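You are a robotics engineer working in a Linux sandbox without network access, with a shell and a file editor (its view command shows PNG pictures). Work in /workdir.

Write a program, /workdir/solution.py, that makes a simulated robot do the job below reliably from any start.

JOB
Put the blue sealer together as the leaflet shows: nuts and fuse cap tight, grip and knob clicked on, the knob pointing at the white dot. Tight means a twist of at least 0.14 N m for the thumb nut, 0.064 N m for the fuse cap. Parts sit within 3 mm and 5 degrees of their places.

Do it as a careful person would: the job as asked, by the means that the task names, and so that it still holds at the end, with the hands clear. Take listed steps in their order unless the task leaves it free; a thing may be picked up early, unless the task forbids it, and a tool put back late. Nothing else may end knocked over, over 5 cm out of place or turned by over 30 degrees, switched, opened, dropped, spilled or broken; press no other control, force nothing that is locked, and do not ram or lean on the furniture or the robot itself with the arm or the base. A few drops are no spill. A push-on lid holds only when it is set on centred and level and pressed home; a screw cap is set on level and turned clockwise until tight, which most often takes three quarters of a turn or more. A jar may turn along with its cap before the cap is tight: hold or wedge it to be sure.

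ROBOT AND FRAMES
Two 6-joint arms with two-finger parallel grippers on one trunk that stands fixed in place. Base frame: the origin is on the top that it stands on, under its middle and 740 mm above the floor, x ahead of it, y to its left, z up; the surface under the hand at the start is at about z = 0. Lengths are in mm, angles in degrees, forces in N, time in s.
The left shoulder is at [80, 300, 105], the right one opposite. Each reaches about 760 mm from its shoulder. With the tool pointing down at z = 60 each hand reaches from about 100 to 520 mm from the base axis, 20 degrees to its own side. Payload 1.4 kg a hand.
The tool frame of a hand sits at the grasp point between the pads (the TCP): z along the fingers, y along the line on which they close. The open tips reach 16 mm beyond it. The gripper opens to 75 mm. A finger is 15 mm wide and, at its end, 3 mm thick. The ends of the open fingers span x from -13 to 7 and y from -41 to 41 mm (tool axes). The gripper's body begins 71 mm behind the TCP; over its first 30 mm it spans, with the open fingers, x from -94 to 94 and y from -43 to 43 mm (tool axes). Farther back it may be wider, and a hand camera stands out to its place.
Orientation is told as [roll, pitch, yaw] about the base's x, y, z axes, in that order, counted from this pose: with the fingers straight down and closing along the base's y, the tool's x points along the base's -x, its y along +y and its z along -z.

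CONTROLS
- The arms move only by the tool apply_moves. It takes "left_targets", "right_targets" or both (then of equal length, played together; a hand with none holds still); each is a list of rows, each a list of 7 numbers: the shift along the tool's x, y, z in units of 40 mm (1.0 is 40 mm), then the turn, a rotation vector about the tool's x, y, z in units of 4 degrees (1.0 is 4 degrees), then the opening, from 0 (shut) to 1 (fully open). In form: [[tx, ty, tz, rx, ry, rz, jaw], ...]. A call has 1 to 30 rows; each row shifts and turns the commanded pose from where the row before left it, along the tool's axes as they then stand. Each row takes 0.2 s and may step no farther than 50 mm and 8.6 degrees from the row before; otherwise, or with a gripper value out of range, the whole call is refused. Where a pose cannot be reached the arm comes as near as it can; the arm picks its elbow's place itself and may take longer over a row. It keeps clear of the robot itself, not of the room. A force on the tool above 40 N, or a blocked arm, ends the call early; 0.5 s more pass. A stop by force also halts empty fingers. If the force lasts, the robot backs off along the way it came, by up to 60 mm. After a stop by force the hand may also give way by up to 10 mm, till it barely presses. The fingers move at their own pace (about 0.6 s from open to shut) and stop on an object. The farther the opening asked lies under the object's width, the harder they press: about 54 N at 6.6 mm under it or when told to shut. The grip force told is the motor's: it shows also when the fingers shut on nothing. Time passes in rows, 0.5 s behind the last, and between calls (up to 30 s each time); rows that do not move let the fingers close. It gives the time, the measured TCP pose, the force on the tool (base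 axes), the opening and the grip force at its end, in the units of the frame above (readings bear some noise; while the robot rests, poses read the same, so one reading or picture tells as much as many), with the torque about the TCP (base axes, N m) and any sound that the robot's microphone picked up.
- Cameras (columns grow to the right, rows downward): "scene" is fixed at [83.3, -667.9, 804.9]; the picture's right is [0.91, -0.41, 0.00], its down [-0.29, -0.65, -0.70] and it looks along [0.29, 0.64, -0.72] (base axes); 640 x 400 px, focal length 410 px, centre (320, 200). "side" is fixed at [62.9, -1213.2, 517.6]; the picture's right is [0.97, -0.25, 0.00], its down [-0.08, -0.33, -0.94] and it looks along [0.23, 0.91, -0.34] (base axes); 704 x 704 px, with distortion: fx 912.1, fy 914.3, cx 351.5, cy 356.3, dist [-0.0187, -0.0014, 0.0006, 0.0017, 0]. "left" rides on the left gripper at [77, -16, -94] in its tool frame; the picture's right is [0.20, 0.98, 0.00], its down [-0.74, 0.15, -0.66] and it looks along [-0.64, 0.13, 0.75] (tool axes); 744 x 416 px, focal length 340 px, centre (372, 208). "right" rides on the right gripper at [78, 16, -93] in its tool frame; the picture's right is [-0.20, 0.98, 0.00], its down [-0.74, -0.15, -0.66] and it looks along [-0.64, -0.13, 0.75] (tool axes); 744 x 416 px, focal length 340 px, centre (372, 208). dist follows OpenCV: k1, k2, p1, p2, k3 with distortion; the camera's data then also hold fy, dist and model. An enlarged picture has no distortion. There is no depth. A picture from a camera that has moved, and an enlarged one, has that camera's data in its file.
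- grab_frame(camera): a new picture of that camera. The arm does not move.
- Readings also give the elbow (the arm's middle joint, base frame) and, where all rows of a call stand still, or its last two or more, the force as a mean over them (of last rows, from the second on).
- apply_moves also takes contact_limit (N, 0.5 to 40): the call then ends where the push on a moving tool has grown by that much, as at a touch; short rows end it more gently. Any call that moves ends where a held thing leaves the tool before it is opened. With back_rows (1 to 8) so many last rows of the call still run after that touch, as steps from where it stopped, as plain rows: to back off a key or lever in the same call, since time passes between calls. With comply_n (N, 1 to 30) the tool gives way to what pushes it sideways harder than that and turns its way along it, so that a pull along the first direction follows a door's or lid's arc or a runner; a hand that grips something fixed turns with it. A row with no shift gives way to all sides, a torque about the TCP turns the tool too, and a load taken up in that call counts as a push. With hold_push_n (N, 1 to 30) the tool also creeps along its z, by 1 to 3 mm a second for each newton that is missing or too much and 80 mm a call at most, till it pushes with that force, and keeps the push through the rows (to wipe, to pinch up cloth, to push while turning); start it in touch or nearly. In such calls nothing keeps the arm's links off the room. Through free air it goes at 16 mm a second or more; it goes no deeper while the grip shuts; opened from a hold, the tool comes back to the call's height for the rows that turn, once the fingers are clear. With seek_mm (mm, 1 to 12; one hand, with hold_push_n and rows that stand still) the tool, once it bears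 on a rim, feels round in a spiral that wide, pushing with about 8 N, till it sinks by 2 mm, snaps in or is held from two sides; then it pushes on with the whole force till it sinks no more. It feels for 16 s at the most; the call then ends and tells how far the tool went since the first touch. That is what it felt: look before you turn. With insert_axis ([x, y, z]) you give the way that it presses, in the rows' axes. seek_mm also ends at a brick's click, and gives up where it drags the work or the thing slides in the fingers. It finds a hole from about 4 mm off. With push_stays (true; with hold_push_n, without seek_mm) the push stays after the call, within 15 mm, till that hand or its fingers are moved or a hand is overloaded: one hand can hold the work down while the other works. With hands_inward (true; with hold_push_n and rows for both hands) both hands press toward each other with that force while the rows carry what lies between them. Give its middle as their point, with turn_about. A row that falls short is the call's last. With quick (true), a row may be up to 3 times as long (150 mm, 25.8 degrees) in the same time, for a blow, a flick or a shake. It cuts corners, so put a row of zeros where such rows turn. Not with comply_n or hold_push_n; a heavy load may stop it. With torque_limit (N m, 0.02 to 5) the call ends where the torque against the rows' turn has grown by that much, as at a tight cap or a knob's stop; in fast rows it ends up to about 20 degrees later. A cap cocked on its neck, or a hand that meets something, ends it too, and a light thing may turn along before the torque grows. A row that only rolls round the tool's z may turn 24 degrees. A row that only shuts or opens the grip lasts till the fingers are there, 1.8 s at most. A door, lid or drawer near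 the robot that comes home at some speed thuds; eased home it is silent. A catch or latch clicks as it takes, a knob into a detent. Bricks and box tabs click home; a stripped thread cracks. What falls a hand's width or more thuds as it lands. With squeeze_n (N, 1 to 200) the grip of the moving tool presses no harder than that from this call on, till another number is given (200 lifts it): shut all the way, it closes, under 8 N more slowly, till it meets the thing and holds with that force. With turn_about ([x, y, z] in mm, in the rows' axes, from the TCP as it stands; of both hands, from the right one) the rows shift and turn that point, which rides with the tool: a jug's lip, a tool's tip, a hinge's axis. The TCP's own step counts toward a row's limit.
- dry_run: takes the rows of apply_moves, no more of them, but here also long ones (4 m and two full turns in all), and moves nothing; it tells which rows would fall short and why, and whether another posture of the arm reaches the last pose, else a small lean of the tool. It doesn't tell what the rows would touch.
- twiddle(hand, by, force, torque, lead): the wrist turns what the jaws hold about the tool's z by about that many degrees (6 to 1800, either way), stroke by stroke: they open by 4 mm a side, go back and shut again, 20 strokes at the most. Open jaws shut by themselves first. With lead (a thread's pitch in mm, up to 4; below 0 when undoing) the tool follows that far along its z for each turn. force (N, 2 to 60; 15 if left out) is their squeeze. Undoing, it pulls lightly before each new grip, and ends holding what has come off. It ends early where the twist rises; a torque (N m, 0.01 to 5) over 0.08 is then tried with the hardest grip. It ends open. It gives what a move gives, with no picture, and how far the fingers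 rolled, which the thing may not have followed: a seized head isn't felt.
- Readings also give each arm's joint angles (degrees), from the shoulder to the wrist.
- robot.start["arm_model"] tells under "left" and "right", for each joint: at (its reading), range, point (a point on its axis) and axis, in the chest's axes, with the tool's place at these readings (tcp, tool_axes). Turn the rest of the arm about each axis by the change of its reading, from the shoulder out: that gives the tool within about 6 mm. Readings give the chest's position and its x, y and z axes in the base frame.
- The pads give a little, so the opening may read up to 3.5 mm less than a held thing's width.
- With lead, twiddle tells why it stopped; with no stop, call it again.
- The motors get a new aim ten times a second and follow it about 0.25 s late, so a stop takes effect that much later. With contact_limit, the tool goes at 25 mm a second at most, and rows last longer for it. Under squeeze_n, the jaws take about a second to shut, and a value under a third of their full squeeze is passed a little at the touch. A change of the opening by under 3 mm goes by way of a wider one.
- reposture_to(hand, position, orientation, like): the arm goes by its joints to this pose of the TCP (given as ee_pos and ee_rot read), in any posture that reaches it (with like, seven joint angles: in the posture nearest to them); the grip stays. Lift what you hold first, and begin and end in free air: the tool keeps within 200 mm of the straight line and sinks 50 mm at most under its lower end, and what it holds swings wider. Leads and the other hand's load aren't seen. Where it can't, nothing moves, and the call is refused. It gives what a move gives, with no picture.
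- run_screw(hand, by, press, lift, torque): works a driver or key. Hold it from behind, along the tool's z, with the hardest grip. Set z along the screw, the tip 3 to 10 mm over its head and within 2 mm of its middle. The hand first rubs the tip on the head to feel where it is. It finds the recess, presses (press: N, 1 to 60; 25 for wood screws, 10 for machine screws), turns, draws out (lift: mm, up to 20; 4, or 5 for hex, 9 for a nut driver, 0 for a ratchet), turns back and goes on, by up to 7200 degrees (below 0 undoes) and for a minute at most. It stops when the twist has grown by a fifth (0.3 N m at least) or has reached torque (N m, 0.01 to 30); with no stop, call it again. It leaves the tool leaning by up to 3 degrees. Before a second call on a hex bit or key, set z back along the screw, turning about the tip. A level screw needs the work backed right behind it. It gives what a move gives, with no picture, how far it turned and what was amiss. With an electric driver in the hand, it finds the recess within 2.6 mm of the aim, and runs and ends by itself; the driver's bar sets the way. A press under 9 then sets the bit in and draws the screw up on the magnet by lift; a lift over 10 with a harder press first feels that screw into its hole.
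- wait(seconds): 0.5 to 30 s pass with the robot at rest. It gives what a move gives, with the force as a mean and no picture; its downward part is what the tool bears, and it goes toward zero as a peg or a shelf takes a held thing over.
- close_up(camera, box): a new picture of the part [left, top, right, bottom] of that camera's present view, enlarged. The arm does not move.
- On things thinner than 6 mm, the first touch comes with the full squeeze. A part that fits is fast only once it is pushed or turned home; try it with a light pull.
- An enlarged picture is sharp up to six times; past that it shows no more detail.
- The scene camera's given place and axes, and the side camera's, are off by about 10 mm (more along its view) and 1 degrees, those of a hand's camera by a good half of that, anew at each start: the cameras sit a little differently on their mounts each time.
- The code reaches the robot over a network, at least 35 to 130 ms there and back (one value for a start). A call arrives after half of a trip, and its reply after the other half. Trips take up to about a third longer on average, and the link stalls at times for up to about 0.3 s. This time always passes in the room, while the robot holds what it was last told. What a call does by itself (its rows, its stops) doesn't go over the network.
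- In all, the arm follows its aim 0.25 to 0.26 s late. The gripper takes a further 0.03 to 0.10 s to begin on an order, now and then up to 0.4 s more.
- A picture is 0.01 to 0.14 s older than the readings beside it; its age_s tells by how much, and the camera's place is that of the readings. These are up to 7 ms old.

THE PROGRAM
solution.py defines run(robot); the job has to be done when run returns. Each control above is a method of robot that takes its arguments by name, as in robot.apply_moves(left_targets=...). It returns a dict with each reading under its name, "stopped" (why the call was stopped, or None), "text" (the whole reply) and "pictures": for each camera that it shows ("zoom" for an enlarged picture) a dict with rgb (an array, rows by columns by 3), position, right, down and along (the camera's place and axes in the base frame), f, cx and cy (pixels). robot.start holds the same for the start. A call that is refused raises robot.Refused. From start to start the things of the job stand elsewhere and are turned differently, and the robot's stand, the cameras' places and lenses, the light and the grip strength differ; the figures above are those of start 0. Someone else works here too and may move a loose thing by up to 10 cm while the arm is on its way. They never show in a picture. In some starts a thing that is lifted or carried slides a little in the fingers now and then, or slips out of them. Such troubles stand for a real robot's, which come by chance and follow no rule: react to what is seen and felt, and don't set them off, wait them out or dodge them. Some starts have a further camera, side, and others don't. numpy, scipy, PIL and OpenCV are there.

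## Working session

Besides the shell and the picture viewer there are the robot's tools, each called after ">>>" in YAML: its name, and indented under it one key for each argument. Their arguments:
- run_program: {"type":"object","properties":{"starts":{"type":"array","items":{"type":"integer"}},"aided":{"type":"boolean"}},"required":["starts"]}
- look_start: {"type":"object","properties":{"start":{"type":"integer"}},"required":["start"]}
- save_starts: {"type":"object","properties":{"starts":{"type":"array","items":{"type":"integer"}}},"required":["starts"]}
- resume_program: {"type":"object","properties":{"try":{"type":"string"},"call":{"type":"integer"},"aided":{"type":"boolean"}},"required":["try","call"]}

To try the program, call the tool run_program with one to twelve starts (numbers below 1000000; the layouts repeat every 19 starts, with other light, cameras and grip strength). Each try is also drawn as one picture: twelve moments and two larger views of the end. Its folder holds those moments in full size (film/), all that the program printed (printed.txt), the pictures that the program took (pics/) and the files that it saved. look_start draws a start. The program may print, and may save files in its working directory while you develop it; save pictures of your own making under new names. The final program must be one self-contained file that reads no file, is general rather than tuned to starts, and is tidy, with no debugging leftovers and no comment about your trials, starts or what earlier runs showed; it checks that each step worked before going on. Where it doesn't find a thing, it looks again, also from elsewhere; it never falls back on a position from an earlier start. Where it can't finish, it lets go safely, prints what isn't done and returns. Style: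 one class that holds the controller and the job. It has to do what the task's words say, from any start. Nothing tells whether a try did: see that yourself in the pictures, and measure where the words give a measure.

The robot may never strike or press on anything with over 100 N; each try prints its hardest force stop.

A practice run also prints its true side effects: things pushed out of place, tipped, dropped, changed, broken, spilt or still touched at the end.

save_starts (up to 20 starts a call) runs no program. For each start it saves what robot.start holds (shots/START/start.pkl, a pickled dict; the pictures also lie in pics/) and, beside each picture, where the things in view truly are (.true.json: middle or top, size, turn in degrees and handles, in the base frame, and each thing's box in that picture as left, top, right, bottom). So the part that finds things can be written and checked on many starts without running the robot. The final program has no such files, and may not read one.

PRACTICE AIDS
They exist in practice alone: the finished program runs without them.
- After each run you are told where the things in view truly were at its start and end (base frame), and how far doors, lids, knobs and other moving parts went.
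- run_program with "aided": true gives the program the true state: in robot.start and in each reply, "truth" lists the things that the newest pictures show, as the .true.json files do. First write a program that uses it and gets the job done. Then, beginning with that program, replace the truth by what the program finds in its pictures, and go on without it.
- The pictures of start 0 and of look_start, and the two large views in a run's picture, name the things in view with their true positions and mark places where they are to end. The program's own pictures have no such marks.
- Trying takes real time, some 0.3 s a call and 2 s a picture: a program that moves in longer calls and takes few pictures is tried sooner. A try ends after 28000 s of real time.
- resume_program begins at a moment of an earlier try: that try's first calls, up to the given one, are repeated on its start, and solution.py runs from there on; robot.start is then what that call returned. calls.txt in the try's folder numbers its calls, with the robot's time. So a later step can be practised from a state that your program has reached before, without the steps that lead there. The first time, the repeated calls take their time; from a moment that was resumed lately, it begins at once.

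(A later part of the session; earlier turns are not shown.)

```bash
cd /workdir; cat src/g_handle.py
```

```text
    # -------- handling

    def surroundings(self, kind, pose, margin):
        return apply(pose, grid(*np.transpose([kind.low - margin, kind.high + margin])))

    def open_for(self, hand, posture, openings, enough, without=()):
        """Chooses the widest of some openings that leaves the hand room enough in a posture, else the roomiest."""
        openings = np.minimum(openings, FULL_OPENING)
        self.jaw[hand] = openings[self.clearance(hand, [posture] * len(openings), openings, (), without).clip(None, enough).argmax()]

    def approach(self, hand, part, pose, grasp):
        """Brings the open hand in front of a part."""
        posture = self.posture(hand, pose @ part.kind.grasps[grasp] @ shift(z=-45))
        self.open_for(hand, posture, part.kind.widths[grasp] + np.arange(40, 7, -8), 8)
        self.go(hand, posture)

    def enclose(self, hand, part, pose, grasp):
        """Brings the open fingers round a part."""
        kind, tool = part.kind, pose @ part.kind.grasps[grasp]
        self.open_for(hand, self.posture(hand, tool), kind.widths[grasp] + np.arange(14, 5, -2), 3, [part])
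        tips, back = apply(kind.grasps[grasp], TIP * UP)[0], -kind.grasps[grasp][:3, Z]
        deep = np.clip((np.where(back > 0, kind.high - tips, tips - kind.low) / abs(back).clip(1e-3)).min() + 4, 7, 22)
        self.glide(hand, tool @ shift(z=-deep - 10), pace=8)
        self.arrive(hand, tool @ shift(z=-deep), 1.3)
        self.glide(hand, tool, pace=2.5)

    def feel_table(self, hand, part):
        """The table's height beside a part that the fingers are round, as their tips feel it, if they can get there."""
        tool, tips = self.tool(hand), grid((-4.7, 3.8), (self.jaw[hand] / 2 + 1) * np.array([-1, 1]), [TIP])
        height = apply(tool, tips)[:, Z].min()
        if height > 13 or self.clearance(hand, self.posture(hand, shift(z=2 - height) @ tool), self.jaw[hand], (), [part])[0] < 0.3:
            return None
        self.glide(hand, shift(z=-height - 7) @ tool, pace=2.5)
        return apply(self.tool(hand), tips)[:, Z].min()

    def clasp(self, hand, part, pose, grasp):
        """Shuts the fingers on a part and checks that they have it."""
        kind = part.kind
        self.grip(hand, 0, squeeze_n=kind.squeeze)
        self.note("gripped", kind.name, self.opening(hand), step_between(pose @ kind.grasps[grasp], self.tool(hand)))
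        if not max(kind.widths[grasp] - 4.5, 1) < self.opening(hand) < kind.widths[grasp] + 4:
            self.mistakes.append((kind, apply(pose, kind.middle)[0]))
            if part.pose is not None:
                part.lose()
            raise Setback(f"the {kind.name} was not caught")
        part.pose, part.grasp, part.in_hand = None, grasp, between_pads(inverse(self.tool(hand)) @ pose, kind.squared[grasp])
        self.load[hand], part.fallen = part, part.fallen and kind.rough[grasp]

    def take(self, hand, part, pose, grasp):
        """Takes hold of a part where it lies."""
        kind, part.pose = part.kind, pose
        self.park(OTHER[hand])
        self.approach(hand, part, pose, grasp)
        view = self.look(hand, self.surroundings(kind, pose, 14))
        pose, score = self.refind(view, part, 7)
        self.note("before", kind.name, score, step_between(part.pose, pose), view.n, pose)
        if score < (0.25 if kind is not FUSE else 0.1):
            raise Setback(f"the {kind.name} is not where it was")
        part.pose = pose
        self.enclose(hand, part, pose, grasp)
        bottom = extent(kind.bodies, pose)[0][Z]
        table = self.feel_table(hand, part) if bottom < 4 else None
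        self.note("table", table, bottom)
        if table is not None:
            sight = place_of(view.camera) - part.middle()
            pose = shift(*sight * (min(table, 6) - bottom) / sight[Z]) @ pose
            self.enclose(hand, part, pose, grasp)
        self.clasp(hand, part, pose, grasp)

    def lift(self, hand):
        self.glide(hand, shift(z=16) @ self.tool(hand))
        self.glide(hand, shift(z=26) @ self.tool(hand), pace=10)

    def hand_over(self, hand, passing):
        """Passes a hand's load to the other hand."""
        taker, part = OTHER[hand], self.load[hand]
        self.go(hand, passing.posture)
        self.approach(taker, part, self.tool(hand) @ part.in_hand @ passing.turned, passing.second)
        tool = self.tool(hand)
        points = np.vstack([self.surroundings(part.kind, tool @ part.in_hand, 12), apply(tool, grid((-30, 10), (-30, 30), [-20]))])
        mine, theirs = ([self.look(who), self.look(who, points)] for who in (hand, taker))
        bodies = hand_bodies(self.opening(hand)) + placed(part.kind.bodies, part.in_hand, True)
        bare = [altered(view, blockers=view.blockers[:2]) for view in theirs]
        seen = search(bare[:1], bodies, tool, grid(*[spaced(12, 1.5)] * 3, [0], [0], [0]), 2.5)[0]
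        seen, score = fit(bare, bodies, tool, (6, 6, 6, 1, 1, 1), 8, seen)
        self.note("passing", part.kind.name, score, step_between(tool, seen), [v.n for v in mine + theirs], tool, seen, part.in_hand, self.opening(hand))
        for view in theirs:
            view.camera = tool @ inverse(seen) @ view.camera
        self.sight_load(hand, mine + theirs)
        pose = seen @ part.in_hand @ passing.turned
        self.enclose(taker, part, pose, passing.second)
        self.clasp(taker, part, pose, passing.second)
        self.load[hand] = None
        self.back_off(hand)
        self.park(hand)

    def sight_base(self, hand, points):
        """A whole picture, one enlarged round some points, and the base's pose as they show it."""
        views = [self.look(hand), self.look(hand, points)]
        loads = [(part.kind.bodies, self.tool(holder) @ part.in_hand, 2.0) for holder, part in self.load.items() if part is not None]
        seen = [altered(view, blockers=view.blockers + loads) for view in self.screened(views, (), BASE)]
        guess, slack = levelled(self.base, BASE_HEIGHT), (12, 12, 5, 0.8, 0.8, 3)
        pose = search(seen[:1], self.sealer, self.base, steps_round(self.base, seen[0], spaced(12, 1), spaced(4, 4), yaw=spaced(3, 1.5)), 1.5)[0]
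        pose = fit(seen[:1], self.sealer, guess, slack, 6, pose)[0]
        pose, score = fit(seen, self.sealer, guess, slack, 5, pose)
        self.note("base", score, step_between(guess, pose), views[0].n, pose)
        self.base_lost = score < 0.4
        if self.base_lost:
            raise Setback("the base was not made out")
        return views, pose

    def observe(self, hand, points, watched=True):
        """Pictures of work on the base from the working hand and from the other, brought into line by the base."""
        views, self.base = self.sight_base(hand, points)
        if watched:
            more, base = self.sight_base(OTHER[hand], points)
            for view in more:
                view.camera = self.base @ inverse(base) @ view.camera
            views += more
        for view in views:
            view.blockers = view.blockers + [(self.sealer, self.base, -0.5)]
        return views

    def watch(self, hand, kind, pose, crossing=()):
        """Sends a hand to where its camera sees a part and the base, from above or `crossing` some directions."""
        top = apply(pose, grid(np.linspace(kind.low[X], kind.high[X], 5), [0], [kind.high[Z]]))
        points, worth = np.vstack([top, top - 15 * UP, apply(self.base, BASE_TOP)]), np.repeat([1, 0.25], [10, len(BASE_TOP)])
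        self.jaw[hand] = FULL_OPENING
        self.go(hand, self.vantage(hand, points, (200, 400) if len(crossing) else (170, 260), worth, crossing=crossing)[0])

    def gather(self, kind, pose):
        """Sends both hands to look at a place on the base, and tells the one that looks from above."""
        hand = self.nearest(place_of(pose))
        self.park(OTHER[hand])
        self.watch(hand, kind, pose)
        self.watch(OTHER[hand], kind, pose, [unit(place_of(self.tool(hand) @ self.mount[hand]) - place_of(pose))])
        return hand

    def sight_part(self, views, kind, guess, start, slack, axes, loyalty=0.0):
        """Fits a part to pairs of whole and enlarged pictures, near a guess and near another start. The second fit
        wins only if it is better by `loyalty` for each millimetre that it lies from the first."""
        fits = [fit(views if kind.long else views[1::2], kind.bodies, guess, slack, 4, pose, axes) for pose in (guess, start)]
        near, far = (np.mean([agreement(view, kind.bodies, pose, 1.2) for view in views[1::2]]) for pose, _ in fits)
        jump = length(apply(fits[0][0], kind.balls[:, :3]) - apply(fits[1][0], kind.balls[:, :3])).max()
        pose, score = fits[int(far > near + 0.01 + loyalty * min(jump, 6))]
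        return pointed(views[1], pose) if kind is KNOB and pose[Z, Z] > 0.9 else pose, score

    def sight_moved(self, views, kind, guess, trials, slack):
        """Fits a part that may have been moved from a guess by some trial motions, which are tried in turns."""
        pose, views = guess, [coarsened(view, guess) for view in views]
        for motions in trials:
            pose = search(views[1::2], kind.bodies, pose, step_between(pose, motions @ pose), 1.8)[0]
        return self.sight_part(views, kind, guess, pose, slack, guess)

    def sight_load(self, hand, views):
        """Brings up to date how a part sits in the hand: across the hand's own line of sight, then along it.
        Tells how well the pictures show it."""
        part, tool = self.load[hand], self.tool(hand)
        kind, pinch = part.kind, tool @ PINCH
        pose = guess = tool @ between_pads(part.in_hand, kind.squared[part.grasp])
        views = [coarsened(view, guess) for view in views]
        sight = unit((apply(part.in_hand, kind.middle)[0] * (kind is PIN or not kind.long) - place_of(self.mount[hand])) * (1, 0, 1))
        for some, deep, across in ((views[1:2], spaced(10, 5), spaced(9, 0.75)), (views[1::2], spaced(12, 0.75), spaced(1.5, 0.75))):
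            steps = grid(deep, spaced(0.7, 0.7), across, [0], spaced(15, 1.5), [0])
            steps[:, :3] = steps[:, :3] @ np.array([sight, (0, 1, 0), np.cross(sight, (0, 1, 0))])
            pivot = pinch if kind.long else shift(*apply(pose, kind.middle)[0] - place_of(tool)) @ tool
            pose = search(some, kind.bodies, pose, step_between(pose, pivot @ nudge(steps) @ inverse(pivot) @ pose), 1.5)[0]
        slack, axes = ((3, 1.2, 2, 0.05, 4, 1.5), guess) if kind.long else ((3, 1, 2, 0.3, 3, 0.3), tool)
        pose, score = self.sight_part(views, kind, guess, pose, slack, axes, 0.012 * (kind is PIN or not kind.long))
        self.note("load", kind.name, score, step_between(pinch, pose @ inverse(guess) @ pinch), [v.n for v in views], pose, self.base, [agreement(v, kind.bodies, pose, 1.2) for v in views[1::2]])
        if score > 0.4:
            part.in_hand = inverse(tool) @ pose
        return score

    def tool_for(self, hand, goal, lift):
        """The tool's pose that holds its load `lift` short of a goal on the base."""
        part = self.load[hand]
        return self.base @ shift(*lift * part.kind.way) @ goal @ inverse(part.in_hand)

    def misses(self, kind, pose, goal):
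        """How far a part's ends are from their places at most: along the way that it comes, and across it."""
        gaps = apply(inverse(self.base) @ pose, kind.ends) - apply(goal, kind.ends)
        askew = 0.6 * abs(yaw_of(inverse(self.base @ goal) @ pose)) if kind is KNOB else 0
        return (gaps @ kind.way).max(), max(length(np.cross(gaps, kind.way)).max(), askew)

    def at_place(self, kind, middle, goal):
        """Whether a part with its middle there is in its place, or partly so."""
        gap = apply(inverse(self.base), middle)[0] - apply(goal, kind.middle)[0]
        return gap @ kind.way < kind.entry + 2 and length(np.cross(gap, kind.way)) < 7

    def held_misses(self, hand, goal):
        part = self.load[hand]
        return self.misses(part.kind, self.tool(hand) @ part.in_hand, goal)

    def measure(self, hand, goal):
        """Looks at the base and at the load, unless that is hidden in its hole, and tells how it misses its goal."""
        part = self.load[hand]
        kind, sunk = part.kind, part.kind.entry - self.held_misses(hand, goal)[0]
        points = np.vstack([self.surroundings(kind, pose, 8) for pose in (self.base @ goal, self.tool(hand) @ part.in_hand)])
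        if kind in (FUSE, PIN) and sunk > 6:
            self.observe(hand, points, False)
        elif self.sight_load(hand, self.observe(hand, points)) < 0.4 - 0.04 * self.setbacks and sunk < 1:
            part.fallen = True
            raise Setback(f"the {kind.name} does not sit in the fingers as it should")
        self.note("misses", *self.held_misses(hand, goal), step_between(self.base @ goal, self.tool(hand) @ part.in_hand))
        return self.held_misses(hand, goal)

    def inspect(self, hand, part, goal, watched=True):
        """Looks where a part is that should be at its goal, and tells how far short of it."""
        kind, place = part.kind, self.base @ goal
        self.grip(hand, FULL_OPENING)
        views = self.observe(hand, self.surroundings(kind, place, 14), watched)
        place, loose = self.base @ goal, watched and kind not in (FUSE, PIN)
        lift, x, y, yaw = grid(np.arange(-2, kind.entry + 2), spaced(4 * loose * (not kind.long), 1), spaced(4 * loose, 1),
                               spaced(600 / kind.high[X] * kind.long * loose, 70 / kind.high[X])).T
        trials = [self.base @ shift(*np.outer(lift, kind.way).T) @ goal @ shift(x, y) @ turn(Z, yaw) @ inverse(place),
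                  place @ shift(spaced(12 * kind.long * loose, 0.7)) @ inverse(place)]
        slack = (3, 3, 4, 2 - 1.5 * kind.long, 2, 4) if loose else (*0.3 + 4 * abs(kind.way @ goal[:3, :3]), 0.3, 0.3, 0.3)
        part.pose, score = self.sight_moved(views, kind, place, trials, slack)
        self.note("inspect", kind.name, score, step_between(place, part.pose), [v.n for v in views], part.pose, self.base, [agreement(coarsened(v, place), kind.bodies, part.pose, 1.2) for v in views[1::2]])
        if score < 0.35:
            part.lose()
            return np.inf
        return self.misses(kind, part.pose, goal)[0]

    def back_off(self, hand):
        """Opens the fingers a little and draws them back."""
        self.grip(hand, self.opening(hand) + 9)
        self.glide(hand, self.tool(hand) @ shift(z=-14), pace=3)
        self.glide(hand, self.tool(hand) @ shift(z=-28), pace=10)

    def let_go(self, hand):
        part, self.load[hand] = self.load[hand], None
        part.pose, part.in_hand = self.tool(hand) @ part.in_hand, None
        self.back_off(hand)

    def set_down(self, hand, pose):
        """Stands the load on the table."""
        part = self.load[hand]
        tool = pose @ inverse(part.in_hand)
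        self.go(hand, self.posture(hand, shift(z=28) @ tool))
        self.glide(hand, shift(z=-3) @ tool)
        self.let_go(hand)
        part.pose, part.fallen = pose, part.fallen or pose[Z, :3] @ part.kind.rests[0][Z, :3] < 0.9

    def put_away(self, hand):
        """Sets the load down wherever that is easy, upright if it can be."""
        part = self.load[hand]
        self.park(OTHER[hand])
        hanging = DOWN @ part.in_hand
        for rest in part.kind.rests + [shift(z=max(-extent(part.kind.bodies, hanging)[0][Z], TIP + 2)) @ hanging]:
            poses = self.resting_places(part, rest)[:, None] @ part.kind.turns
            far = length(place_of(poses) - place_of(self.tool(hand))) / 300
            costs = self.rate(hand, poses @ inverse(part.in_hand), far, self.opening(hand) + 9, np.outer([1.5, 28], UP), part)
            if np.isfinite(costs).any():
                return self.set_down(hand, poses[np.unravel_index(costs.argmin(), costs.shape)])
        raise Setback(f"there is no place for the {part.kind.name}")

    def rub(self, part, spots, moves):
        """Sets the shut fingertips on the handiest of some spots on a part and slides them through some moves."""
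        yaw, tilt, lean = grid(np.arange(0, 360, 30), spaced(50, 10), spaced(45, 15)).T
        tools = shift(*spots.T)[:, None] @ turn(Z, yaw) @ turn(Y, tilt) @ turn(X, lean) @ DOWN @ shift(z=-TIP)
        lifts = np.array([3 * UP, moves[-1] + 3 * UP, 25 * UP])
        costs = {hand: self.rate(hand, tools, np.arange(len(spots))[:, None] / 2, 0, lifts, part) for hand in SIDES}
        hand = min(SIDES, key=lambda hand: costs[hand].min())
        if not np.isfinite(costs[hand]).any():
            raise Setback(f"the {part.kind.name} can't be reached")
        tool = tools[np.unravel_index(costs[hand].argmin(), costs[hand].shape)]
        self.park(OTHER[hand])
        self.jaw[hand] = FULL_OPENING / 2
        self.go(hand, self.posture(hand, shift(z=25) @ tool @ shift(z=-20)))
        before = part.pose
        part.pose = self.refind(self.look(hand, self.surroundings(part.kind, before, 14)), part, 7)[0]
        tool = shift(*place_of(part.pose) - place_of(before)) @ tool
        self.jaw[hand] = 0
        self.glide(hand, shift(z=20) @ tool, pace=8)
        self.arrive(hand, shift(z=12) @ tool, 1.3)
        self.glide(hand, *shift(*(np.vstack([0 * UP, moves]) - 7 * UP).T) @ tool, pace=2.5)
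        self.glide(hand, shift(z=25) @ self.tool(hand), pace=6)

    def drag(self, part):
        """Slides a part that no hand can take toward where there is more room and the reach is shorter."""
        kind, angles = part.kind, np.arange(16) * np.pi / 8
        moves = 55 * np.c_[np.cos(angles), np.sin(angles), 0 * angles]
        points = apply(part.pose, kind.balls[:, :3]) + np.multiply.outer([0.2, 0.6, 1], moves)[:, :, None]
        room = self.gaps(points, 0, [part], floor=False).min(2).clip(None, 45).sum(0)
        reach = np.min([abs(length(part.middle() + moves - place_of(root)) - 300).clip(100) for root in self.roots.values()], 0)
        move = moves[(room - reach + self.random.random(16) * 8 * self.setbacks).argmax()]
        spots = apply(part.pose, kind.middle + np.outer([0, -0.3, 0.3, -0.6, 0.6][:1 + 4 * kind.long], (kind.high - kind.middle) * (1, 0, 0)))
        self.rub(part, spots + (extent(kind.bodies[:1], part.pose)[1][Z] - part.middle()[Z]) * UP, [move])
        part.pose = shift(*move) @ part.pose
        part.lose()

    def fetch(self, kind, goal, part=None):
        """Gets a part into a hand in a grasp that suits its goal. Tells the hand and how the part is to be turned there."""
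        for _ in range(7):
            parts = self.locate(kind) if part is None or part.pose is None else [part]
            plan = self.plan(parts, goal)
            part = parts[0] if plan is None else plan.part
            there = self.at_place(kind, part.middle(), goal)
            if not there:
                if not self.examine(part, self.nearest(part.middle()) if plan is None else plan.hand):
                    continue
                plan = self.plan([part], goal)
            if plan is None:
                self.drag(part)
                continue
            self.note("plan", kind.name, plan.hand, plan.cost, plan.final, plan.passing is not None, -(plan.start @ kind.grasps[plan.grasp])[2, 2], kind.rough[plan.grasp])
            hand, end = plan.hand, inverse(self.base) @ plan.end
            self.take(hand, part, plan.start, plan.grasp)
            if not (there and plan.final):
                self.lift(hand)
            if plan.passing is not None:
                self.hand_over(hand, plan.passing)
                hand = OTHER[hand]
            if plan.final:
                return hand, end
            if plan.passing is None:
                self.set_down(hand, plan.end)
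            else:
                self.put_away(hand)
        raise Setback(f"the {kind.name} could not be taken in a way that suits its place")
```

```bash
cd /workdir; cat src/h_fit.py
```

```text
    # -------- fitting

    def hover(self, hand, goal, lift):
        part = self.load[hand]
        self.arrive(hand, self.tool_for(hand, goal, lift), 0.8, apply(part.in_hand, part.kind.balls[:, :3]))

    def line_up(self, hand, goal, lift):
        """Brings the load in line with its goal, `lift` short of it, and tells how far short it is then seen."""
        for attempt in range(4):
            self.hover(hand, goal, lift)
            short, aside = self.measure(hand, goal)
            if aside < 1 + 0.3 * attempt:
                break
        return short

    def wiggle(self, hand, tool, middle, way, arm=np.inf):
        """Feels round in a spiral about a pose of the tool, across a way and, with an `arm`, turning about `middle`."""
        count = np.arange(1, 29)
        size = np.interp(count, [0, 22, 28], [1, 4.5, 0])
        first = unit(np.cross(way, (1, 0, 0)))
        across = np.outer(size * np.cos(0.8 * count), first) + np.outer(size * np.sin(0.8 * count), np.cross(way, first))
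        tools = shift(*(middle + across).T) @ turn(Z, np.degrees(size * np.sin(0.5 * count) / arm)) @ shift(*-middle) @ tool
        self.steer(hand, [self.posture(hand, pose) for pose in (*tools, tool)])

    def peck(self, hand, goal, short):
        """Taps round about the mouth where the load is held up. Gives the goal, shifted to where it went in."""
        way = self.load[hand].kind.way
        for count in range(1, 13):
            angle = 2.4 * count + self.setbacks
            near = shift(*1.15 * np.sqrt(count) * (np.array([np.cos(angle), 0, 0]) + np.sin(angle) * np.cross(way, (1, 0, 0)))) @ goal
            self.glide(hand, self.tool_for(hand, near, short + 4))
            self.hover(hand, near, short + 4)
            self.glide(hand, self.tool_for(hand, near, short - 5), pace=2)
            if self.held_misses(hand, goal)[0] < short - 2.5:
                return near
        return goal

    def advance(self, hand, goal, short):
        """Moves the load in, a little at a time, and feels round where it is held up. Tells whether it got in."""
        part, snags, snagged = self.load[hand], 0, False
        kind, way = part.kind, self.base[:3, :3] @ part.kind.way
        while snags < 3:
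            at_mouth = short > kind.entry - 2.5
            depth = max(min(short, kind.entry) - (5.5 if snagged or at_mouth else 10), kind.drop - 1.5)
            if snagged and at_mouth and (snags > 1 or kind in (PIN, CAP)):
                goal = self.peck(hand, goal, short)
            else:
                self.glide(hand, self.tool_for(hand, goal, depth), pace=2)
                if snagged:
                    self.wiggle(hand, self.tool_for(hand, goal, depth), place_of(self.base @ goal), way, 100 if kind.long and way[Z] > 0.5 else np.inf)
            before, (short, aside) = short, self.measure(hand, goal)
            if part.clicked or short < min(kind.entry - 1.6, kind.drop + kind.play + 0.8) and aside < 3:
                if kind in (BAR, COVER, LEVER) and aside > 1.1:
                    self.line_up(hand, goal, 2)
                self.glide(hand, self.tool_for(hand, goal, kind.drop - (5 if kind is PIN else 1.5)), pace=2.5)
                return True
            snagged = short > min(before, kind.entry) - 2 or short > depth + 4
            snags += snagged
        return False

    def insert(self, hand, goal):
        """Brings the load into its place, as far as it is to be held."""
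        part = self.load[hand]
        kind = part.kind
        if not self.at_place(kind, apply(self.tool(hand) @ part.in_hand, kind.middle)[0], goal):
            self.go(hand, self.posture(hand, shift(z=16) @ self.tool_for(hand, goal, kind.entry + 5)))
        self.watch(OTHER[hand], kind, self.base @ shift(*(kind.entry + 3) * kind.way) @ goal, self.tool(hand)[:3, (X, Z)].T)
        short, aside = self.measure(hand, goal)
        for _ in range(2):
            posture = self.posture(hand, self.tool_for(hand, goal, kind.drop))
            if self.clearance(hand, posture, self.opening(hand), (), [part], PARKED)[0] < -4 - self.setbacks:
                raise Setback(f"the {kind.name} has shifted too far in the fingers")
            if short > kind.entry - 1.6 or aside > 3:
                if short < kind.entry + 2:
                    self.glide(hand, shift(*(kind.entry + 4 - short) * self.base[:3, :3] @ kind.way) @ self.tool(hand))
                short = self.line_up(hand, goal, kind.entry + 4)
            if self.advance(hand, goal, short):
                return
            short, aside = self.held_misses(hand, goal)[0], np.inf
        raise Setback(f"the {kind.name} does not go in")

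    def press(self, hand, goal):
        """Presses the load down on its place till it clicks, or with about 30 N."""
        part, tool = self.load[hand], self.tool_for(hand, goal, 0)
        for depth in range(5, 80, 5):
            if part.clicked or self.reply[hand + "_wrist_force"][Z] > 30 or (tool - self.tool(hand))[Z, 3] > 8:
                break
            if self.lead(hand, [self.posture(hand, shift(z=-depth) @ tool)] * 2):
                break
            self.note("press", depth, np.array(self.reply[hand + "_wrist_force"]), step_between(tool, self.tool(hand)), self.reply.get("heard"))
        self.steer(hand, [self.posture(hand, self.tool(hand))] * 2)

    def strokes(self, axis, width):
        """The hand, and the tool's poses about an upright axis, for the longest and straightest stroke clockwise."""
        yaws, found = np.arange(360, -360, -7.5), []
        for hand in SIDES:
            x, y, _ = place_of(axis) - place_of(self.roots[hand])
            radial = shift(*place_of(axis)) @ turn(Z, np.degrees(np.arctan2(y, x)))
            for outward, tilt in grid([0, 5, 10, 15], [0, -10, 10, -20, 20, -30, 30]):
                tools = radial @ turn(Y, -outward) @ turn(Z, yaws) @ turn(Y, tilt) @ DOWN @ shift(z=4 - TIP)
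                free = np.isfinite(self.toil(hand, tools, 8 * UP))
                if free.any():
                    free[free] = self.clearance(hand, joints_for(self.roots[hand], tools[free]), width + 10, (), self.parts, PARKED) > 0
                    run = max(np.split(np.arange(len(yaws)), np.flatnonzero(np.diff(free)) + 1), key=lambda run: free[run].sum())
                    found.append((free[run].sum() / (1 + (outward / 8) ** 2 + (tilt / 20) ** 2), hand, tools[run]))
        worth, hand, tools = max(found, key=lambda option: option[0], default=(0, None, None))
        if not worth or len(tools) < 6:
            raise Setback("there is no room to turn the hand")
        return hand, tools

    def screw(self, part, goal):
        """Screws a part down, stroke by stroke with a light grip, then tightens it with the hardest."""
        kind = part.kind
        head = shift(z=kind.high[Z] - 3.5)
        hand, tools = self.strokes(self.base @ goal @ head, kind.width)
        tools = inverse(self.base) @ tools
        self.note("strokes", hand, len(tools), np.degrees(np.arccos(-tools[[0, -1], 2, 2].clip(-1, 1))))
        self.park(OTHER[hand])
        at, self.jaw[hand] = len(tools) // 2, kind.width + 11
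        self.go(hand, self.posture(hand, self.base @ shift(z=kind.drop + 32) @ tools[at]))
        lift = min(self.inspect(hand, part, goal, False), kind.drop + 1)
        self.jaw[hand] = kind.width + 11
        self.glide(hand, self.base @ shift(z=lift + 22) @ tools[at], pace=10)
        self.arrive(hand, self.base @ shift(z=lift + 10) @ tools[at], 1.3)
        self.glide(hand, self.base @ shift(z=lift) @ tools[at])
        for _ in range(int(3200 / 7.5 / (len(tools) - 1)) + 3):
            postures = np.array([self.posture(hand, tool) for tool in self.base @ shift(z=lift) @ tools])
            self.steer(hand, [*postures[at:0:-3], postures[0]], quick=True)
            self.sag[hand] += (postures[0] - self.joints(hand)) / 2
            self.grip(hand, 0, squeeze_n=10)
            if abs(self.opening(hand) - kind.width) > 3:
                raise Setback(f"the fingers lost the {kind.name}")
            stopped = self.lead(hand, [*postures[3:-1:3], postures[-1]], torque_limit=0.1 if kind.twist > 0.1 else 0.06, quick=True)
            at = abs(postures[:, 5] - self.joints(hand)[5]).argmin()
            self.note("stroke", at, self.reply[hand + "_torque"][Z], self.opening(hand), apply(inverse(self.base @ goal) @ self.tool(hand), [(0, 0, TIP)])[0], stopped and stopped[20:60], self.reply.get("heard"))
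            lift = max(0.0, lift - at * 7.5 / 360 * 0.8)
            self.grip(hand, kind.width + 11)
            if stopped and "torque" in stopped:
                self.steer(hand, [*postures[at:0:-3], postures[0]], quick=True)
                tight = self.tighten(hand, postures, kind.twist)
                at = abs(postures[:, 5] - self.joints(hand)[5]).argmin()
                if tight:
                    self.back_off(hand)
                    return hand
                self.grip(hand, kind.width + 11)
        raise Setback(f"the {kind.name} does not get tight")

    def tighten(self, hand, postures, twist):
        """Turns on in small steps till the readings, which include the wrist's friction, show well over a twist."""
        self.grip(hand, 0, squeeze_n=200)
        twists, wanted = [0.0], 0.07 + 1.6 * twist
        for share in np.arange(0.3, min(len(postures) - 1, 64 * twist), 2 * twist):
            posture = postures[int(share)] + share % 1 * (postures[int(share) + 1] - postures[int(share)])
            self.steer(hand, [posture] * 2)
            twists.append(self.reply[hand + "_torque"][Z])
            if np.mean(twists[-2:]) > wanted or twists[-1] > 1.3 * wanted:
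                self.note("tight", np.round(twists, 2).tolist(), self.reply.get("heard"))
                return True
        self.note("not tight", np.round(twists, 2).tolist())
        return False

    # -------- the steps

    def find_peg(self, goal):
        """The palm grip's place on the pressure arm, which has some play on its hinge."""
        hand = self.gather(GRIP, self.base @ goal @ shift(z=-16))
        views = self.observe(hand, self.surroundings(GRIP, self.base @ goal @ shift(z=-10), 25))
        for view in views:
            view.blockers = view.blockers[:-1]
        arm = self.base @ goal @ inverse(PEG)
        hinge = arm @ shift(132, 0, 11)
        yaw, pitch = grid(spaced(3.5, 0.15), spaced(1.2, 0.15)).T
        pose, score = self.sight_moved(views, LEVER, arm, [hinge @ turn(Z, yaw) @ turn(Y, pitch) @ inverse(hinge)], (1, 3, 2, 0.3, 0.6, 1.2))
        self.note("inspect", LEVER.name, score, step_between(arm, pose), [v.n for v in views], pose, self.base, [likeness(v, LEVER.bodies, pose) for v in views[1::2]])
        if score < 0.3:
            raise Setback("the peg was not made out")
        return shift(*place_of(inverse(self.base) @ pose @ PEG))

    def sits(self, part, goal):
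        """Whether a part was last seen sitting as it should before any screwing."""
        if part is None or part.pose is None:
            return False
        kind, play = part.kind, part.kind.play + min(0.25 * self.setbacks, 1)
        short, aside = self.misses(kind, part.pose, goal)
        return (part.clicked or not kind.clicks or self.setbacks > 2) and short < play + (kind.drop if kind.twist else 0) and aside < play

    def rub_in(self, part, goal):
        """Works a clamp strip that lies on its dowels down onto them, since the fingers can't grasp it there."""
        spot = (40 * np.sign((part.pose[:3, X] @ UP) or 1), 0, part.kind.high[Z])
        spots = apply(part.pose, [spot])
        size, angle = np.linspace(0, 4, 16), np.arange(16) * 1.2
        move = (apply(self.base @ goal, [spot]) - spots) * (1, 1, 0)
        self.rub(part, spots, np.vstack([move + np.c_[size * np.cos(angle), size * np.sin(angle), 0 * size], move]))

    def install(self, kind, goal):
        """Does one step of the leaflet and checks it. An earlier attempt may have left the part at its place."""
        place = self.find_peg(goal) if kind is GRIP else goal
        part = next((part for part in self.parts if part.kind is kind and part.middle() is not None
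                     and length(part.middle() - apply(self.base @ place, kind.middle)[0]) < kind.entry + 25), None)
        if part is not None:
            self.inspect(self.gather(kind, self.base @ place), part, place)
        if not self.sits(part, goal):
            if kind is STRIP and part is not None and part.pose is not None and self.setbacks % 3:
                self.rub_in(part, goal)
                hand = self.gather(kind, self.base @ goal)
            else:
                hand, end = self.fetch(kind, place, part)
                part = self.load[hand]
                self.insert(hand, end)
                if kind.clicks:
                    self.press(hand, end)
                if kind is GRIP and abs(place[Y, 3]) > 2:
                    place, end = shift(y=-place[Y, 3]) @ np.array([place, end])
                    self.line_up(hand, end, 1)
                self.let_go(hand)
            self.inspect(hand, part, place)
            if not self.sits(part, goal):
                raise Setback(f"the {kind.name} does not sit right")
        if kind.twist and self.inspect(self.screw(part, goal), part, goal, False) > 2.5 + self.setbacks / 2:
            raise Setback(f"the {kind.name} is not down on its seat")
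        self.parts.remove(part)
        self.sealer = self.sealer + placed(kind.bodies, goal)

    def draw_clear(self, hand, goal):
        """Draws a hand back from whatever it is at."""
        part = self.load[hand]
        if part is not None and part.clicked:
            self.let_go(hand)
        elif part is not None and self.at_place(part.kind, apply(self.tool(hand) @ part.in_hand, part.kind.middle)[0], goal):
            self.glide(hand, shift(*self.base[:3, :3] @ part.kind.way * (part.kind.entry + 6)) @ self.tool(hand))
        if self.clearance(hand, self.joints(hand), self.opening(hand), self.load_balls(hand))[0] < 8:
            if self.load[hand] is None:
                self.back_off(hand)
            self.glide(hand, shift(z=20) @ self.tool(hand))

    def recover(self, goal):
        """Brings both hands into free air, and empty, after a setback."""
        for hand in sorted(SIDES, key=lambda hand: self.load[hand] is not None):
            with suppress(Setback):
                self.draw_clear(hand, goal)
            if self.load[hand] is not None:
                self.put_away(hand)
        if self.base_lost:
            self.relocate_base()

    def persist(self, action, goal, tries):
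        """Tries an action again and again till it works, and tells whether it did."""
        for self.setbacks in range(tries):
            try:
                if self.setbacks:
                    self.recover(goal)
                action()
                return True
            except (Setback, ValueError) as setback:
                print(f"Setback: {setback}")
                self.note("setback", repr(setback))
        return False

    def clear_away(self, goal):
        self.recover(goal)
        for hand in SIDES:
            self.jaw[hand] = FULL_OPENING
            self.park(hand)

    def assemble(self):
        """Does the whole job, or as much of it as can be done in the leaflet's order."""
        done, goal = 0, SAME
        if self.persist(self.calibrate, goal, 3) and self.persist(self.survey, goal, 3):
            for kind, goal in STEPS:
                if not self.persist(lambda: self.install(kind, goal), goal, 12):
                    break
                done += 1
        self.persist(lambda: self.clear_away(goal), goal, 4)
        left = ", ".join(kind.name for kind, _ in STEPS[done:])
        print(f"Not done: {left}." if left else "The sealer is put together.")


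def run(robot):
    SealerAssembly(robot).assemble()
```

```bash
cd /workdir; cat src/b_vision.py
```

```text
# ---------------------------------------------------------------- bodies and pictures

# What makes a material stand out from what lies round it: weights on the logarithms of red, green and blue.
TINTS = {"blue": (-1, 0, 1), "unblue": (1, 0, -1), "brass": (0.5, 0.5, -1), "tan": (0.5, 0.5, -1), "red": (1, -0.5, -0.5),
         "black": (-0.4, -0.4, -0.2), "white": (0.6, 0.4, 0), "grey": (0, 0, 0), "any": (0, 0, 0), None: (0, 0, 0)}
# The materials' own colours: the logarithms of red and of blue over green.
HUES = {"blue": (-0.45, 0.43), "brass": (0.21, -0.92), "tan": (0.24, -0.42), "red": (0.48, -0.35), "black": (0, 0), "grey": (0, 0),
        "white": (0, 0)}
LOGS = np.log(np.arange(256, dtype=np.float32) + 8)


def solid(corners, tint=None, soft=0.0, creases=False, weight=1.0):
    """A convex body: the hull of its corners, grown by `soft`. Without a tint it only hides things."""
    corners = np.asarray(corners, float)
    hull = ConvexHull(corners)
    face, gone = np.nonzero(hull.neighbors > np.arange(len(hull.neighbors))[:, None])
    one, other = hull.equations[face, :3], hull.equations[hull.neighbors[face, gone], :3]
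    a, b = (corners[hull.simplices[face, (gone + k) % 3]] for k in (1, 2))
    cuts = (length(b - a) // 8 + 1).astype(int) * ((one * other).sum(1) < 0.99999)
    edge = np.repeat(np.arange(len(cuts)), cuts)
    pieces = (b - a)[edge] / cuts[edge, None]
    starts = a[edge] + pieces * (np.arange(len(edge)) - (np.cumsum(cuts) - cuts)[edge])[:, None]
    low, high = corners.min(0) - soft, corners.max(0) + soft
    return SimpleNamespace(corners=corners, tint=tint, soft=soft, creases=creases, weight=weight, middle=(low + high) / 2,
                           half=(high - low) / 2, planes=np.unique(hull.equations.round(5), axis=0) - [0, 0, 0, soft],
                           starts=starts, pieces=pieces, one=one[edge], other=other[edge])


def box(x, y, z, tint=None, soft=0.0, **more):
    return solid(grid(*[(min(span) + soft, max(span) - soft) for span in (x, y, z)]), tint, soft, **more)


def lathe(at, profile, tint=None, axis=Z, **more):
    """A round body about the line through `at`; the profile lists (radius, height)."""
    corners = [(r * np.cos(a), r * np.sin(a), h) for r, h in profile for a in np.arange(36) * np.pi / 18]
    return solid(np.roll(corners, axis - Z, axis=1) + at, tint, **more)


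def rod(at, radius, low, high, tint=None, bevel=0.0, **more):
    return lathe(at, [(radius, low), (radius, high - bevel), (radius - bevel, high)], tint, **more)


def disc(at, radius, tint="any", **more):
    """A round mark, or the mouth of a hole."""
    return rod(at, radius, -0.02, 0.02, tint, **more)


def placed(bodies, pose, tinted=False):
    """The larger bodies of a model, moved to a pose; unless they are `tinted`, as mere obstacles."""
    return [solid(apply(pose, body.corners), body.tint if tinted else None, body.soft, body.creases) for body in bodies if body.half.min() > 0.3]


def edges_of(body, eye, focal, spacing):
    """Points about `spacing` pixels apart on the edges seen from `eye`, their normals, and which are on the rim."""
    rays = body.starts - eye
    first, second = (body.one * rays).sum(1) < 0, (body.other * rays).sum(1) < 0
    rim = first != second
    keep = np.flatnonzero(rim | first & second & ((body.one * body.other).sum(1) < 0.5) & body.creases)
    across = np.cross(body.pieces[keep], unit(rays[keep]))
    pixels = length(across) * focal / length(rays[keep])
    total = np.r_[0, np.cumsum(pixels)]
    marks = np.arange(spacing / 2, total[-1], spacing)
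    i = np.searchsorted(total, marks) - 1
    edge = keep[i]
    normals = unit(across[i])
    normals *= np.sign((normals * (body.one + body.other)[edge]).sum(1))[:, None]
    points = body.starts[edge] + body.pieces[edge] * ((marks - total[i]) / pixels[i])[:, None]
    return points + body.soft * normals * rim[edge, None], normals, rim[edge]


def hidden_by(body, eye, points, margin=0.0):
    far = length(points - eye)
    rays = (points - eye) / far[:, None]
    middle = body.middle - eye
    hit = middle @ middle - (rays @ middle) ** 2 < (length(body.half) + 2 * margin) ** 2
    if hit.any():
        slope = rays[hit] @ body.planes[:, :3].T
        cut = (margin - body.planes[:, :3] @ eye - body.planes[:, 3]) / np.where(abs(slope) < 1e-9, 1e-9, slope)
        enter, leave = np.where(slope <= -1e-9, cut, 0).max(1), np.where(slope > -1e-9, cut, np.inf).min(1)
        hit[hit] = (enter < leave) & (enter < far[hit] - 0.4)
    return hit


def hue_of(logs):
    return logs[..., ::2] - logs[..., 1:2]


def make_view(picture, camera, blockers=(), grey=(0, 0)):
    """A picture with its camera's pose, the things (bodies, pose, margin) that may block the sight and the hue of grey in it."""
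    rgb = np.asarray(picture["rgb"], np.uint8)
    return SimpleNamespace(rgb=rgb, focal=picture["f"], centre=np.array([picture["cx"], picture["cy"]]) - 0.5,
                           size=np.array(rgb.shape[1::-1]), camera=camera, blockers=list(blockers), grey=grey)


def fineness(view, pose):
    """How many pixels a millimetre spans at a pose."""
    return view.focal / length(place_of(view.camera) - place_of(pose))


def coarsened(view, pose):
    """The view, with no more than three pixels to a millimetre at a pose: the models are no finer than that."""
    scale = min(1, 3 / fineness(view, pose))
    rgb = cv2.resize(view.rgb, None, fx=scale, fy=scale, interpolation=cv2.INTER_AREA)
    return altered(view, rgb=rgb, focal=view.focal * scale, centre=(view.centre + 0.5) * scale - 0.5, size=np.array(rgb.shape[1::-1]))


def altered(view, **changes):
    return SimpleNamespace(**{**vars(view), **changes})


def project(view, points):
    local = apply(inverse(view.camera), points)
    return local[..., :2] / np.maximum(local[..., 2:], 1e-3) * view.focal + view.centre


def in_sight(view, points):
    pixels = project(view, points)
    seen = ((pixels > 3) & (pixels < view.size - 4)).all(1)
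    for bodies, pose, margin in view.blockers:
        back = inverse(pose)
        eye, local = place_of(back @ view.camera), apply(back, points)
        for body in bodies:
            seen[seen] = ~hidden_by(body, eye, local[seen], margin)
    return seen


def on_level(view, pixel, z):
    ray = view.camera[:3, :3] @ np.r_[(pixel - view.centre) / view.focal, 1]
    return place_of(view.camera) + ray * (z - view.camera[2, 3]) / min(ray[2], -0.05)


def sample(image, pixels):
    pixels = np.asarray(pixels, np.float32)
    return cv2.remap(np.float32(image), pixels[..., 0], pixels[..., 1], cv2.INTER_LINEAR, borderMode=cv2.BORDER_REPLICATE)


def outline(view, bodies, pose, spacing=4.0):
    """The edges of a model that a view should show: not those that are hidden or lie against their own material."""
    eye = place_of(inverse(pose) @ view.camera)
    found = {i: edges_of(body, eye, view.focal, spacing) for i, body in enumerate(bodies) if body.tint}
    owner = np.concatenate([np.full(len(edges[0]), i) for i, edges in found.items()])
    points, normals, rim = (np.concatenate(x) for x in zip(*found.values()))
    seen, tints = in_sight(view, apply(pose, points)), np.array([TINTS[body.tint] for body in bodies])[owner] * rim[:, None]
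    behind = eye + 3 * (points + 0.5 * normals - eye)
    for i, body in enumerate(bodies):
        test = seen & (owner != i)
        alike = (tints[test] @ TINTS[body.tint] > 0) & (tints[test] == TINTS[body.tint]).all(1)
        seen[test] = ~hidden_by(body, eye, np.where(alike[:, None], behind[test], points[test]))
    owner, points = owner[seen], points[seen]
    return SimpleNamespace(view=view, owner=owner, points=points, pixels=project(view, apply(pose, points)),
                           normals=unit(normals[seen] @ (inverse(view.camera) @ pose)[:2, :3].T),
                           weights=np.array([body.weight for body in bodies])[owner], tints=tints[seen], rim=rim[seen])


def trace(edges, reach):
    """Adds to an outline the edges that its picture shows across it, up to `reach` pixels away."""
    steps = np.arange(-reach - 3, reach + 4)
    lines = edges.pixels[:, None] + steps[:, None] * edges.normals[:, None]
    beside = edges.normals[:, None, ::-1] * [1, -1]
    colour = sum(np.split(sample(edges.view.rgb, np.vstack([lines + k * beside for k in (-1.2, 0, 1.2)])), 3)) / 3
    slope = length(colour[:, 3:-1] - colour[:, 1:-3])
    before, peak, after = slope[:, :-2], slope[:, 1:-1], slope[:, 2:]
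    contrast = (peak / (colour[:, 3:-3].mean(2) + 25)) ** 2
    tint = np.einsum("nlc,nc->nl", np.log(colour + 8), edges.tints)
    stands_out = np.where(edges.tints.any(1)[:, None], np.clip((tint[:, :-6] - tint[:, 6:]) / 0.2, 0, 1), 1)
    edges.strength = ((peak > before) & (peak >= after)) * stands_out * contrast / (contrast + 0.12 ** 2)
    edges.offsets = steps[3:-3] + np.clip((before - after) / np.minimum(2 * (before + after - 2 * peak), -1e-6), -0.5, 0.5)
    return edges


def match(edges, pose, blur, growth=0.0):
    """How far each point lies from its edge (pixels), with the rim grown a little, how surely, and how that changes with the pose."""
    local = inverse(edges.view.camera) @ pose
    points = apply(local, edges.points)
    flat = points[:, :2] / points[:, 2:]
    moved = ((flat * edges.view.focal + edges.view.centre - edges.pixels) * edges.normals).sum(1) + growth * edges.rim
    gaps = edges.offsets - moved[:, None]
    odds = edges.strength * np.exp(-0.5 * (gaps / blur) ** 2)
    total = odds.sum(1)
    push = np.c_[edges.normals, -(flat * edges.normals).sum(1)] * edges.view.focal / points[:, 2:] @ local[:3, :3]
    return (odds * gaps).sum(1) / (total + 1e-9), 1.2 * total / (total + 0.2), np.c_[push, np.radians(np.cross(edges.points, push))]


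def fit(views, bodies, guess, slack, reach=6.0, start=None, axes=None):
    """Fits a model's edges to pictures. `slack` is how far the guess may be off along and about its axes (or those
    of `axes`) and `reach` how many pixels to search. Gives the pose and the share of its edges that were met."""
    pose, growth = guess if start is None else start, np.zeros(len(views))
    spin = np.kron(np.eye(2), guess[:3, :3].T @ (guess if axes is None else axes)[:3, :3])
    # Each picture may show the rim a little larger or smaller than the model has it, which tells nothing of the distance.
    stiffness = block_diag(spin / np.square(slack) @ spin.T, *[(0.3 * fineness(view, guess)) ** -2 for view in views])
    for stage in np.geomspace(reach, 2.5, 2 + int(np.log2(reach / 2.5))):
        outlines = enumerate(outline(view, bodies, pose) for view in views)
        outlines = {i: trace(edges, int(1.5 * stage + 1)) for i, edges in outlines if len(edges.points)}
        if not outlines:
            return guess, 0.0
        weights = np.concatenate([edges.weights for edges in outlines.values()])
        rims = np.vstack([np.outer(edges.rim, np.eye(len(views))[i]) for i, edges in outlines.items()])
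        for blur in np.geomspace(stage / 1.5, stage / 3, 6):
            gap, sure, change = map(np.concatenate, zip(*(match(edges, pose, blur, growth[i]) for i, edges in outlines.items())))
            trust, change = sure * weights / (2 * blur) ** 2, np.c_[change, rims]
            pull = change.T @ (trust * gap) - stiffness @ np.r_[step_between(guess, pose), growth]
            step = np.linalg.solve(change.T * trust @ change + stiffness, pull)
            pose, growth = pose @ nudge(step[:6]), growth + step[6:]
    return pose, float(sure @ weights / max(weights.sum(), 60))


def edge_field(logs, tint, blur):
    """Which way a tint falls off at each pixel, as complex numbers up to 1; without a tint, with doubled angles."""
    level = cv2.GaussianBlur(logs @ np.float32(tint) if any(tint) else logs, (0, 0), blur)
    right, down = (cv2.Sobel(level, -1, k, 1 - k, scale=-(blur + 0.5) / 8) for k in (1, 0))
    if any(tint):
        size = np.sqrt(right ** 2 + down ** 2 + 0.08 ** 2)
        return cv2.merge([right / size, down / size]).view(np.complex64)[..., 0]
    xx, yy, xy = (product @ np.float32([0.3, 0.4, 0.3]) for product in (right * right, down * down, right * down))
    size = xx + yy + 0.04 ** 2
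    return cv2.merge([(xx - yy) / size, 2 * xy / size]).view(np.complex64)[..., 0]


def search(views, bodies, pose, steps, blur, fewest=12):
    """Of the poses that the steps lead to, the one whose edges the pictures bear out best, and how well (up to 1)."""
    poses, scores, total = pose @ nudge(steps), np.zeros(len(steps)), 0
    for view in views:
        edges, frames = outline(view, bodies, pose, 1.5 + 2 * blur), np.float32(inverse(view.camera) @ poses)
        if not len(edges.points):
            continue
        total += edges.weights.sum()
        x, y, z = (frames[:, row] @ np.float32(np.c_[edges.points, np.ones(len(edges.points))]).T for row in range(3))
        u, v = ((p / z * view.focal + float(middle + 1.5)).clip(0, int(size) + 1).astype(np.int32)
                for p, middle, size in zip((x, y), view.centre, view.size))
        left, top = (max(0, p.min() - 3 - int(3 * blur)) for p in (u, v))
        logs = LOGS[view.rgb[top:v.max() + 3 + int(3 * blur), left:u.max() + 3 + int(3 * blur)]]
        cells = (v - top) * (logs.shape[1] + 2) + u - left
        for tint in np.unique(edges.tints, axis=0):
            some = (edges.tints == tint).all(1)
            normals = (edges.normals[some] @ [1, -1j]) ** (1 if any(tint) else 2) * edges.weights[some]
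            scores += (np.pad(edge_field(logs, tint, blur), 1).take(cells[:, some]) @ np.complex64(normals)).real
    return poses[scores.argmax()], scores.max() / max(total, fewest)


def agreement(view, bodies, pose, blur):
    return search([view], bodies, pose, np.zeros((1, 6)), blur)[1]


def steps_round(pose, view, across, depth=(0,), tilt=(0,), yaw=(0,), along=None):
    """Trial steps from a pose: along and across the thing, up and down the line of sight, and turns."""
    steps = grid(across if along is None else along, across, depth, tilt, tilt, yaw)
    steps[:, :3] = steps[:, :3] * [1, 1, 0] + steps[:, 2:3] * unit(place_of(inverse(pose) @ view.camera))
    return steps


def spaced(limit, step):
    return np.arange(-(limit // step), limit // step + 1) * float(step)


def flattened(views, area, level, scale):
    """The pictures laid flat at a level (logarithms of their colours), each with its share in every cell."""
    xs, ys = (np.arange(*span, scale) for span in area)
    coarse = grid(ys[2::5], xs[2::5], [level])[:, [1, 0, 2]]
    cells = np.array([(scale, 0, xs[0]), (0, scale, ys[0]), (0, 0, level), (0, 0, 1)])
    flats, worths = [], []
    for view in views:
        sight = place_of(view.camera) - coarse
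        worth = (in_sight(view, coarse) * unit(sight)[:, 2].clip(0) ** 3 * (300 / length(sight)) ** 2).reshape(len(ys[2::5]), -1)
        if worth.any():
            lens = np.array([(view.focal, 0, view.centre[0], 0), (0, view.focal, view.centre[1], 0), (0, 0, 1, 0)])
            flats.append(cv2.warpPerspective(LOGS[view.rgb], lens @ inverse(view.camera) @ cells, (len(xs), len(ys)),
                                             flags=cv2.WARP_INVERSE_MAP | cv2.INTER_LINEAR, borderMode=cv2.BORDER_REPLICATE))
            worths.append(cv2.resize(cv2.erode(np.float32(worth), np.ones((2, 2))), (len(xs), len(ys))))
    total = sum(worths) + 0.01
    return [(flat, worth / total) for flat, worth in zip(flats, worths)]


def scan(views, bodies, rest, area, period, count):
    """The likeliest places on the table for a model that lies as `rest` says, with their scores.
    The pictures are laid flat at the height of its outline, which is then tried at every place and turn."""
    above = SimpleNamespace(camera=shift(0, 0, 3000) @ turn(X, 180), focal=3000, centre=np.array([500, 500]),
                            size=np.array([1000, 1000]), blockers=[])
    edges = outline(above, bodies, rest, 2)
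    points = apply(rest, edges.points)
    level, radius = np.median(points[:, 2]), length(points[:, :2]).max()
    scale = max(1.5, radius / 32)
    near = abs(points[:, 2] - level) < 12
    spots, normals = points[near, :2] @ [1, 1j] / scale, edges.normals[near] @ [1, -1j]
    tints, weights = edges.tints[near], edges.weights[near] / edges.weights[near].sum()
    flats = flattened(views, area, level, scale)
    if not flats:
        return []
    size, half = flats[0][1].shape, int(radius / scale) + 2
    shape = [fft.next_fast_len(side + half) for side in size]
    spectra = {tuple(tint): fft.fft2(sum(edge_field(logs, tint, 0.9) * share for logs, share in flats), shape)
               for tint in np.unique(tints, axis=0)}
    best, yaws = np.zeros(size), np.zeros(size)
    for yaw in np.arange(0, max(period, 1), np.degrees(2 * scale / radius)):
        spin, product = np.exp(1j * np.radians(yaw)), 0
        for tint, spectrum in spectra.items():
            some = (tints == tint).all(1)
            at, stamp = (spots[some] * spin).round(), np.zeros(shape, np.complex64)
            np.add.at(stamp, (at.imag.astype(int), at.real.astype(int)), weights[some] * (normals[some] * spin) ** (1 if any(tint) else 2))
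            product = product + spectrum * fft.fft2(stamp).conj()
        score = fft.ifft2(product).real[:size[0], :size[1]]
        best, yaws = np.maximum(best, score), np.where(score > best, yaw, yaws)
    peaks = np.argwhere((best == cv2.dilate(best, np.ones((half // 2 + 5,) * 2))) & (best > 0.1))
    peaks = sorted(map(tuple, peaks), key=lambda peak: -best[peak])[:count]
    return [(shift(area[0][0] + column * scale, area[1][0] + row * scale) @ turn(Z, yaws[row, column]) @ rest, best[row, column])
            for row, column in peaks]


def corners_of(bodies, inward=0.0):
    return np.vstack([body.middle + (body.half - inward).clip(0) * grid([-1, 1], [-1, 1], [-1, 1]) for body in bodies])


def distance_to(bodies, points):
    """How far points lie outside the boxes round some bodies."""
    beyond = [abs(points - body.middle) - body.half for body in bodies]
    return np.min([length(each.clip(0)) + each.max(-1).clip(None, 0) for each in beyond], 0)


def marks_of(bodies):
    """A few points that stand for a model: its middle, its ends or its corners, by its size."""
    corners = np.vstack([body.corners for body in bodies if body.tint])
    low, high = corners.min(0), corners.max(0)
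    return grid(*[(a, b) if b - a > 60 else [(a + b) / 2] for a, b in zip(low, high)])


def best_views(views, bodies, pose, count):
    """The views that show most of a model, from near and from above."""
    points = apply(pose, corners_of(bodies[:3], 3))
    points = np.vstack([points, (points + points.mean(0)) / 2])
    sights = np.array([place_of(view.camera) - points.mean(0) for view in views])
    worth = np.array([in_sight(view, points).mean() ** 3 * view.focal for view in views]) * unit(sights)[:, 2] / length(sights).clip(200)
    return [views[i] for i in np.argsort(-worth)[:count] if worth[i] > max(0.1, 0.3 * worth.max())]


def likeness(view, bodies, pose):
    """How well a picture shows a model at a pose: by its edges, its main colour and how much of it is in sight."""
    pixel, edges = fineness(view, pose), outline(view, bodies, pose)
    main = next(body for body in bodies if body.tint in HUES)
    rim = edges.rim & np.array([body.tint == main.tint for body in bodies])[edges.owner]
    coloured = 0.5
    if rim.any():
        inside, outside = (np.log(sample(view.rgb, (edges.pixels + mm * pixel * edges.normals)[None, rim])[0] + 8) for mm in (-2.5, 6))
        coloured = np.interp(np.median(length(hue_of(inside) - view.grey - HUES[main.tint])), [0.25, 0.5], [1, 0.4])
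        if main.tint == "black":
            coloured *= np.interp(np.median((inside - outside) @ TINTS["black"]), [0.12, 0.3], [0.4, 1])
    whole = outline(altered(view, blockers=[], centre=view.centre + 1000, size=view.size + 2000), bodies, pose)
    shown = min(1, edges.weights.sum() / (0.7 * whole.weights.sum() + 1e-9))
    return agreement(view, bodies, pose, max(0.7, 0.45 * pixel)) * coloured * shown
```

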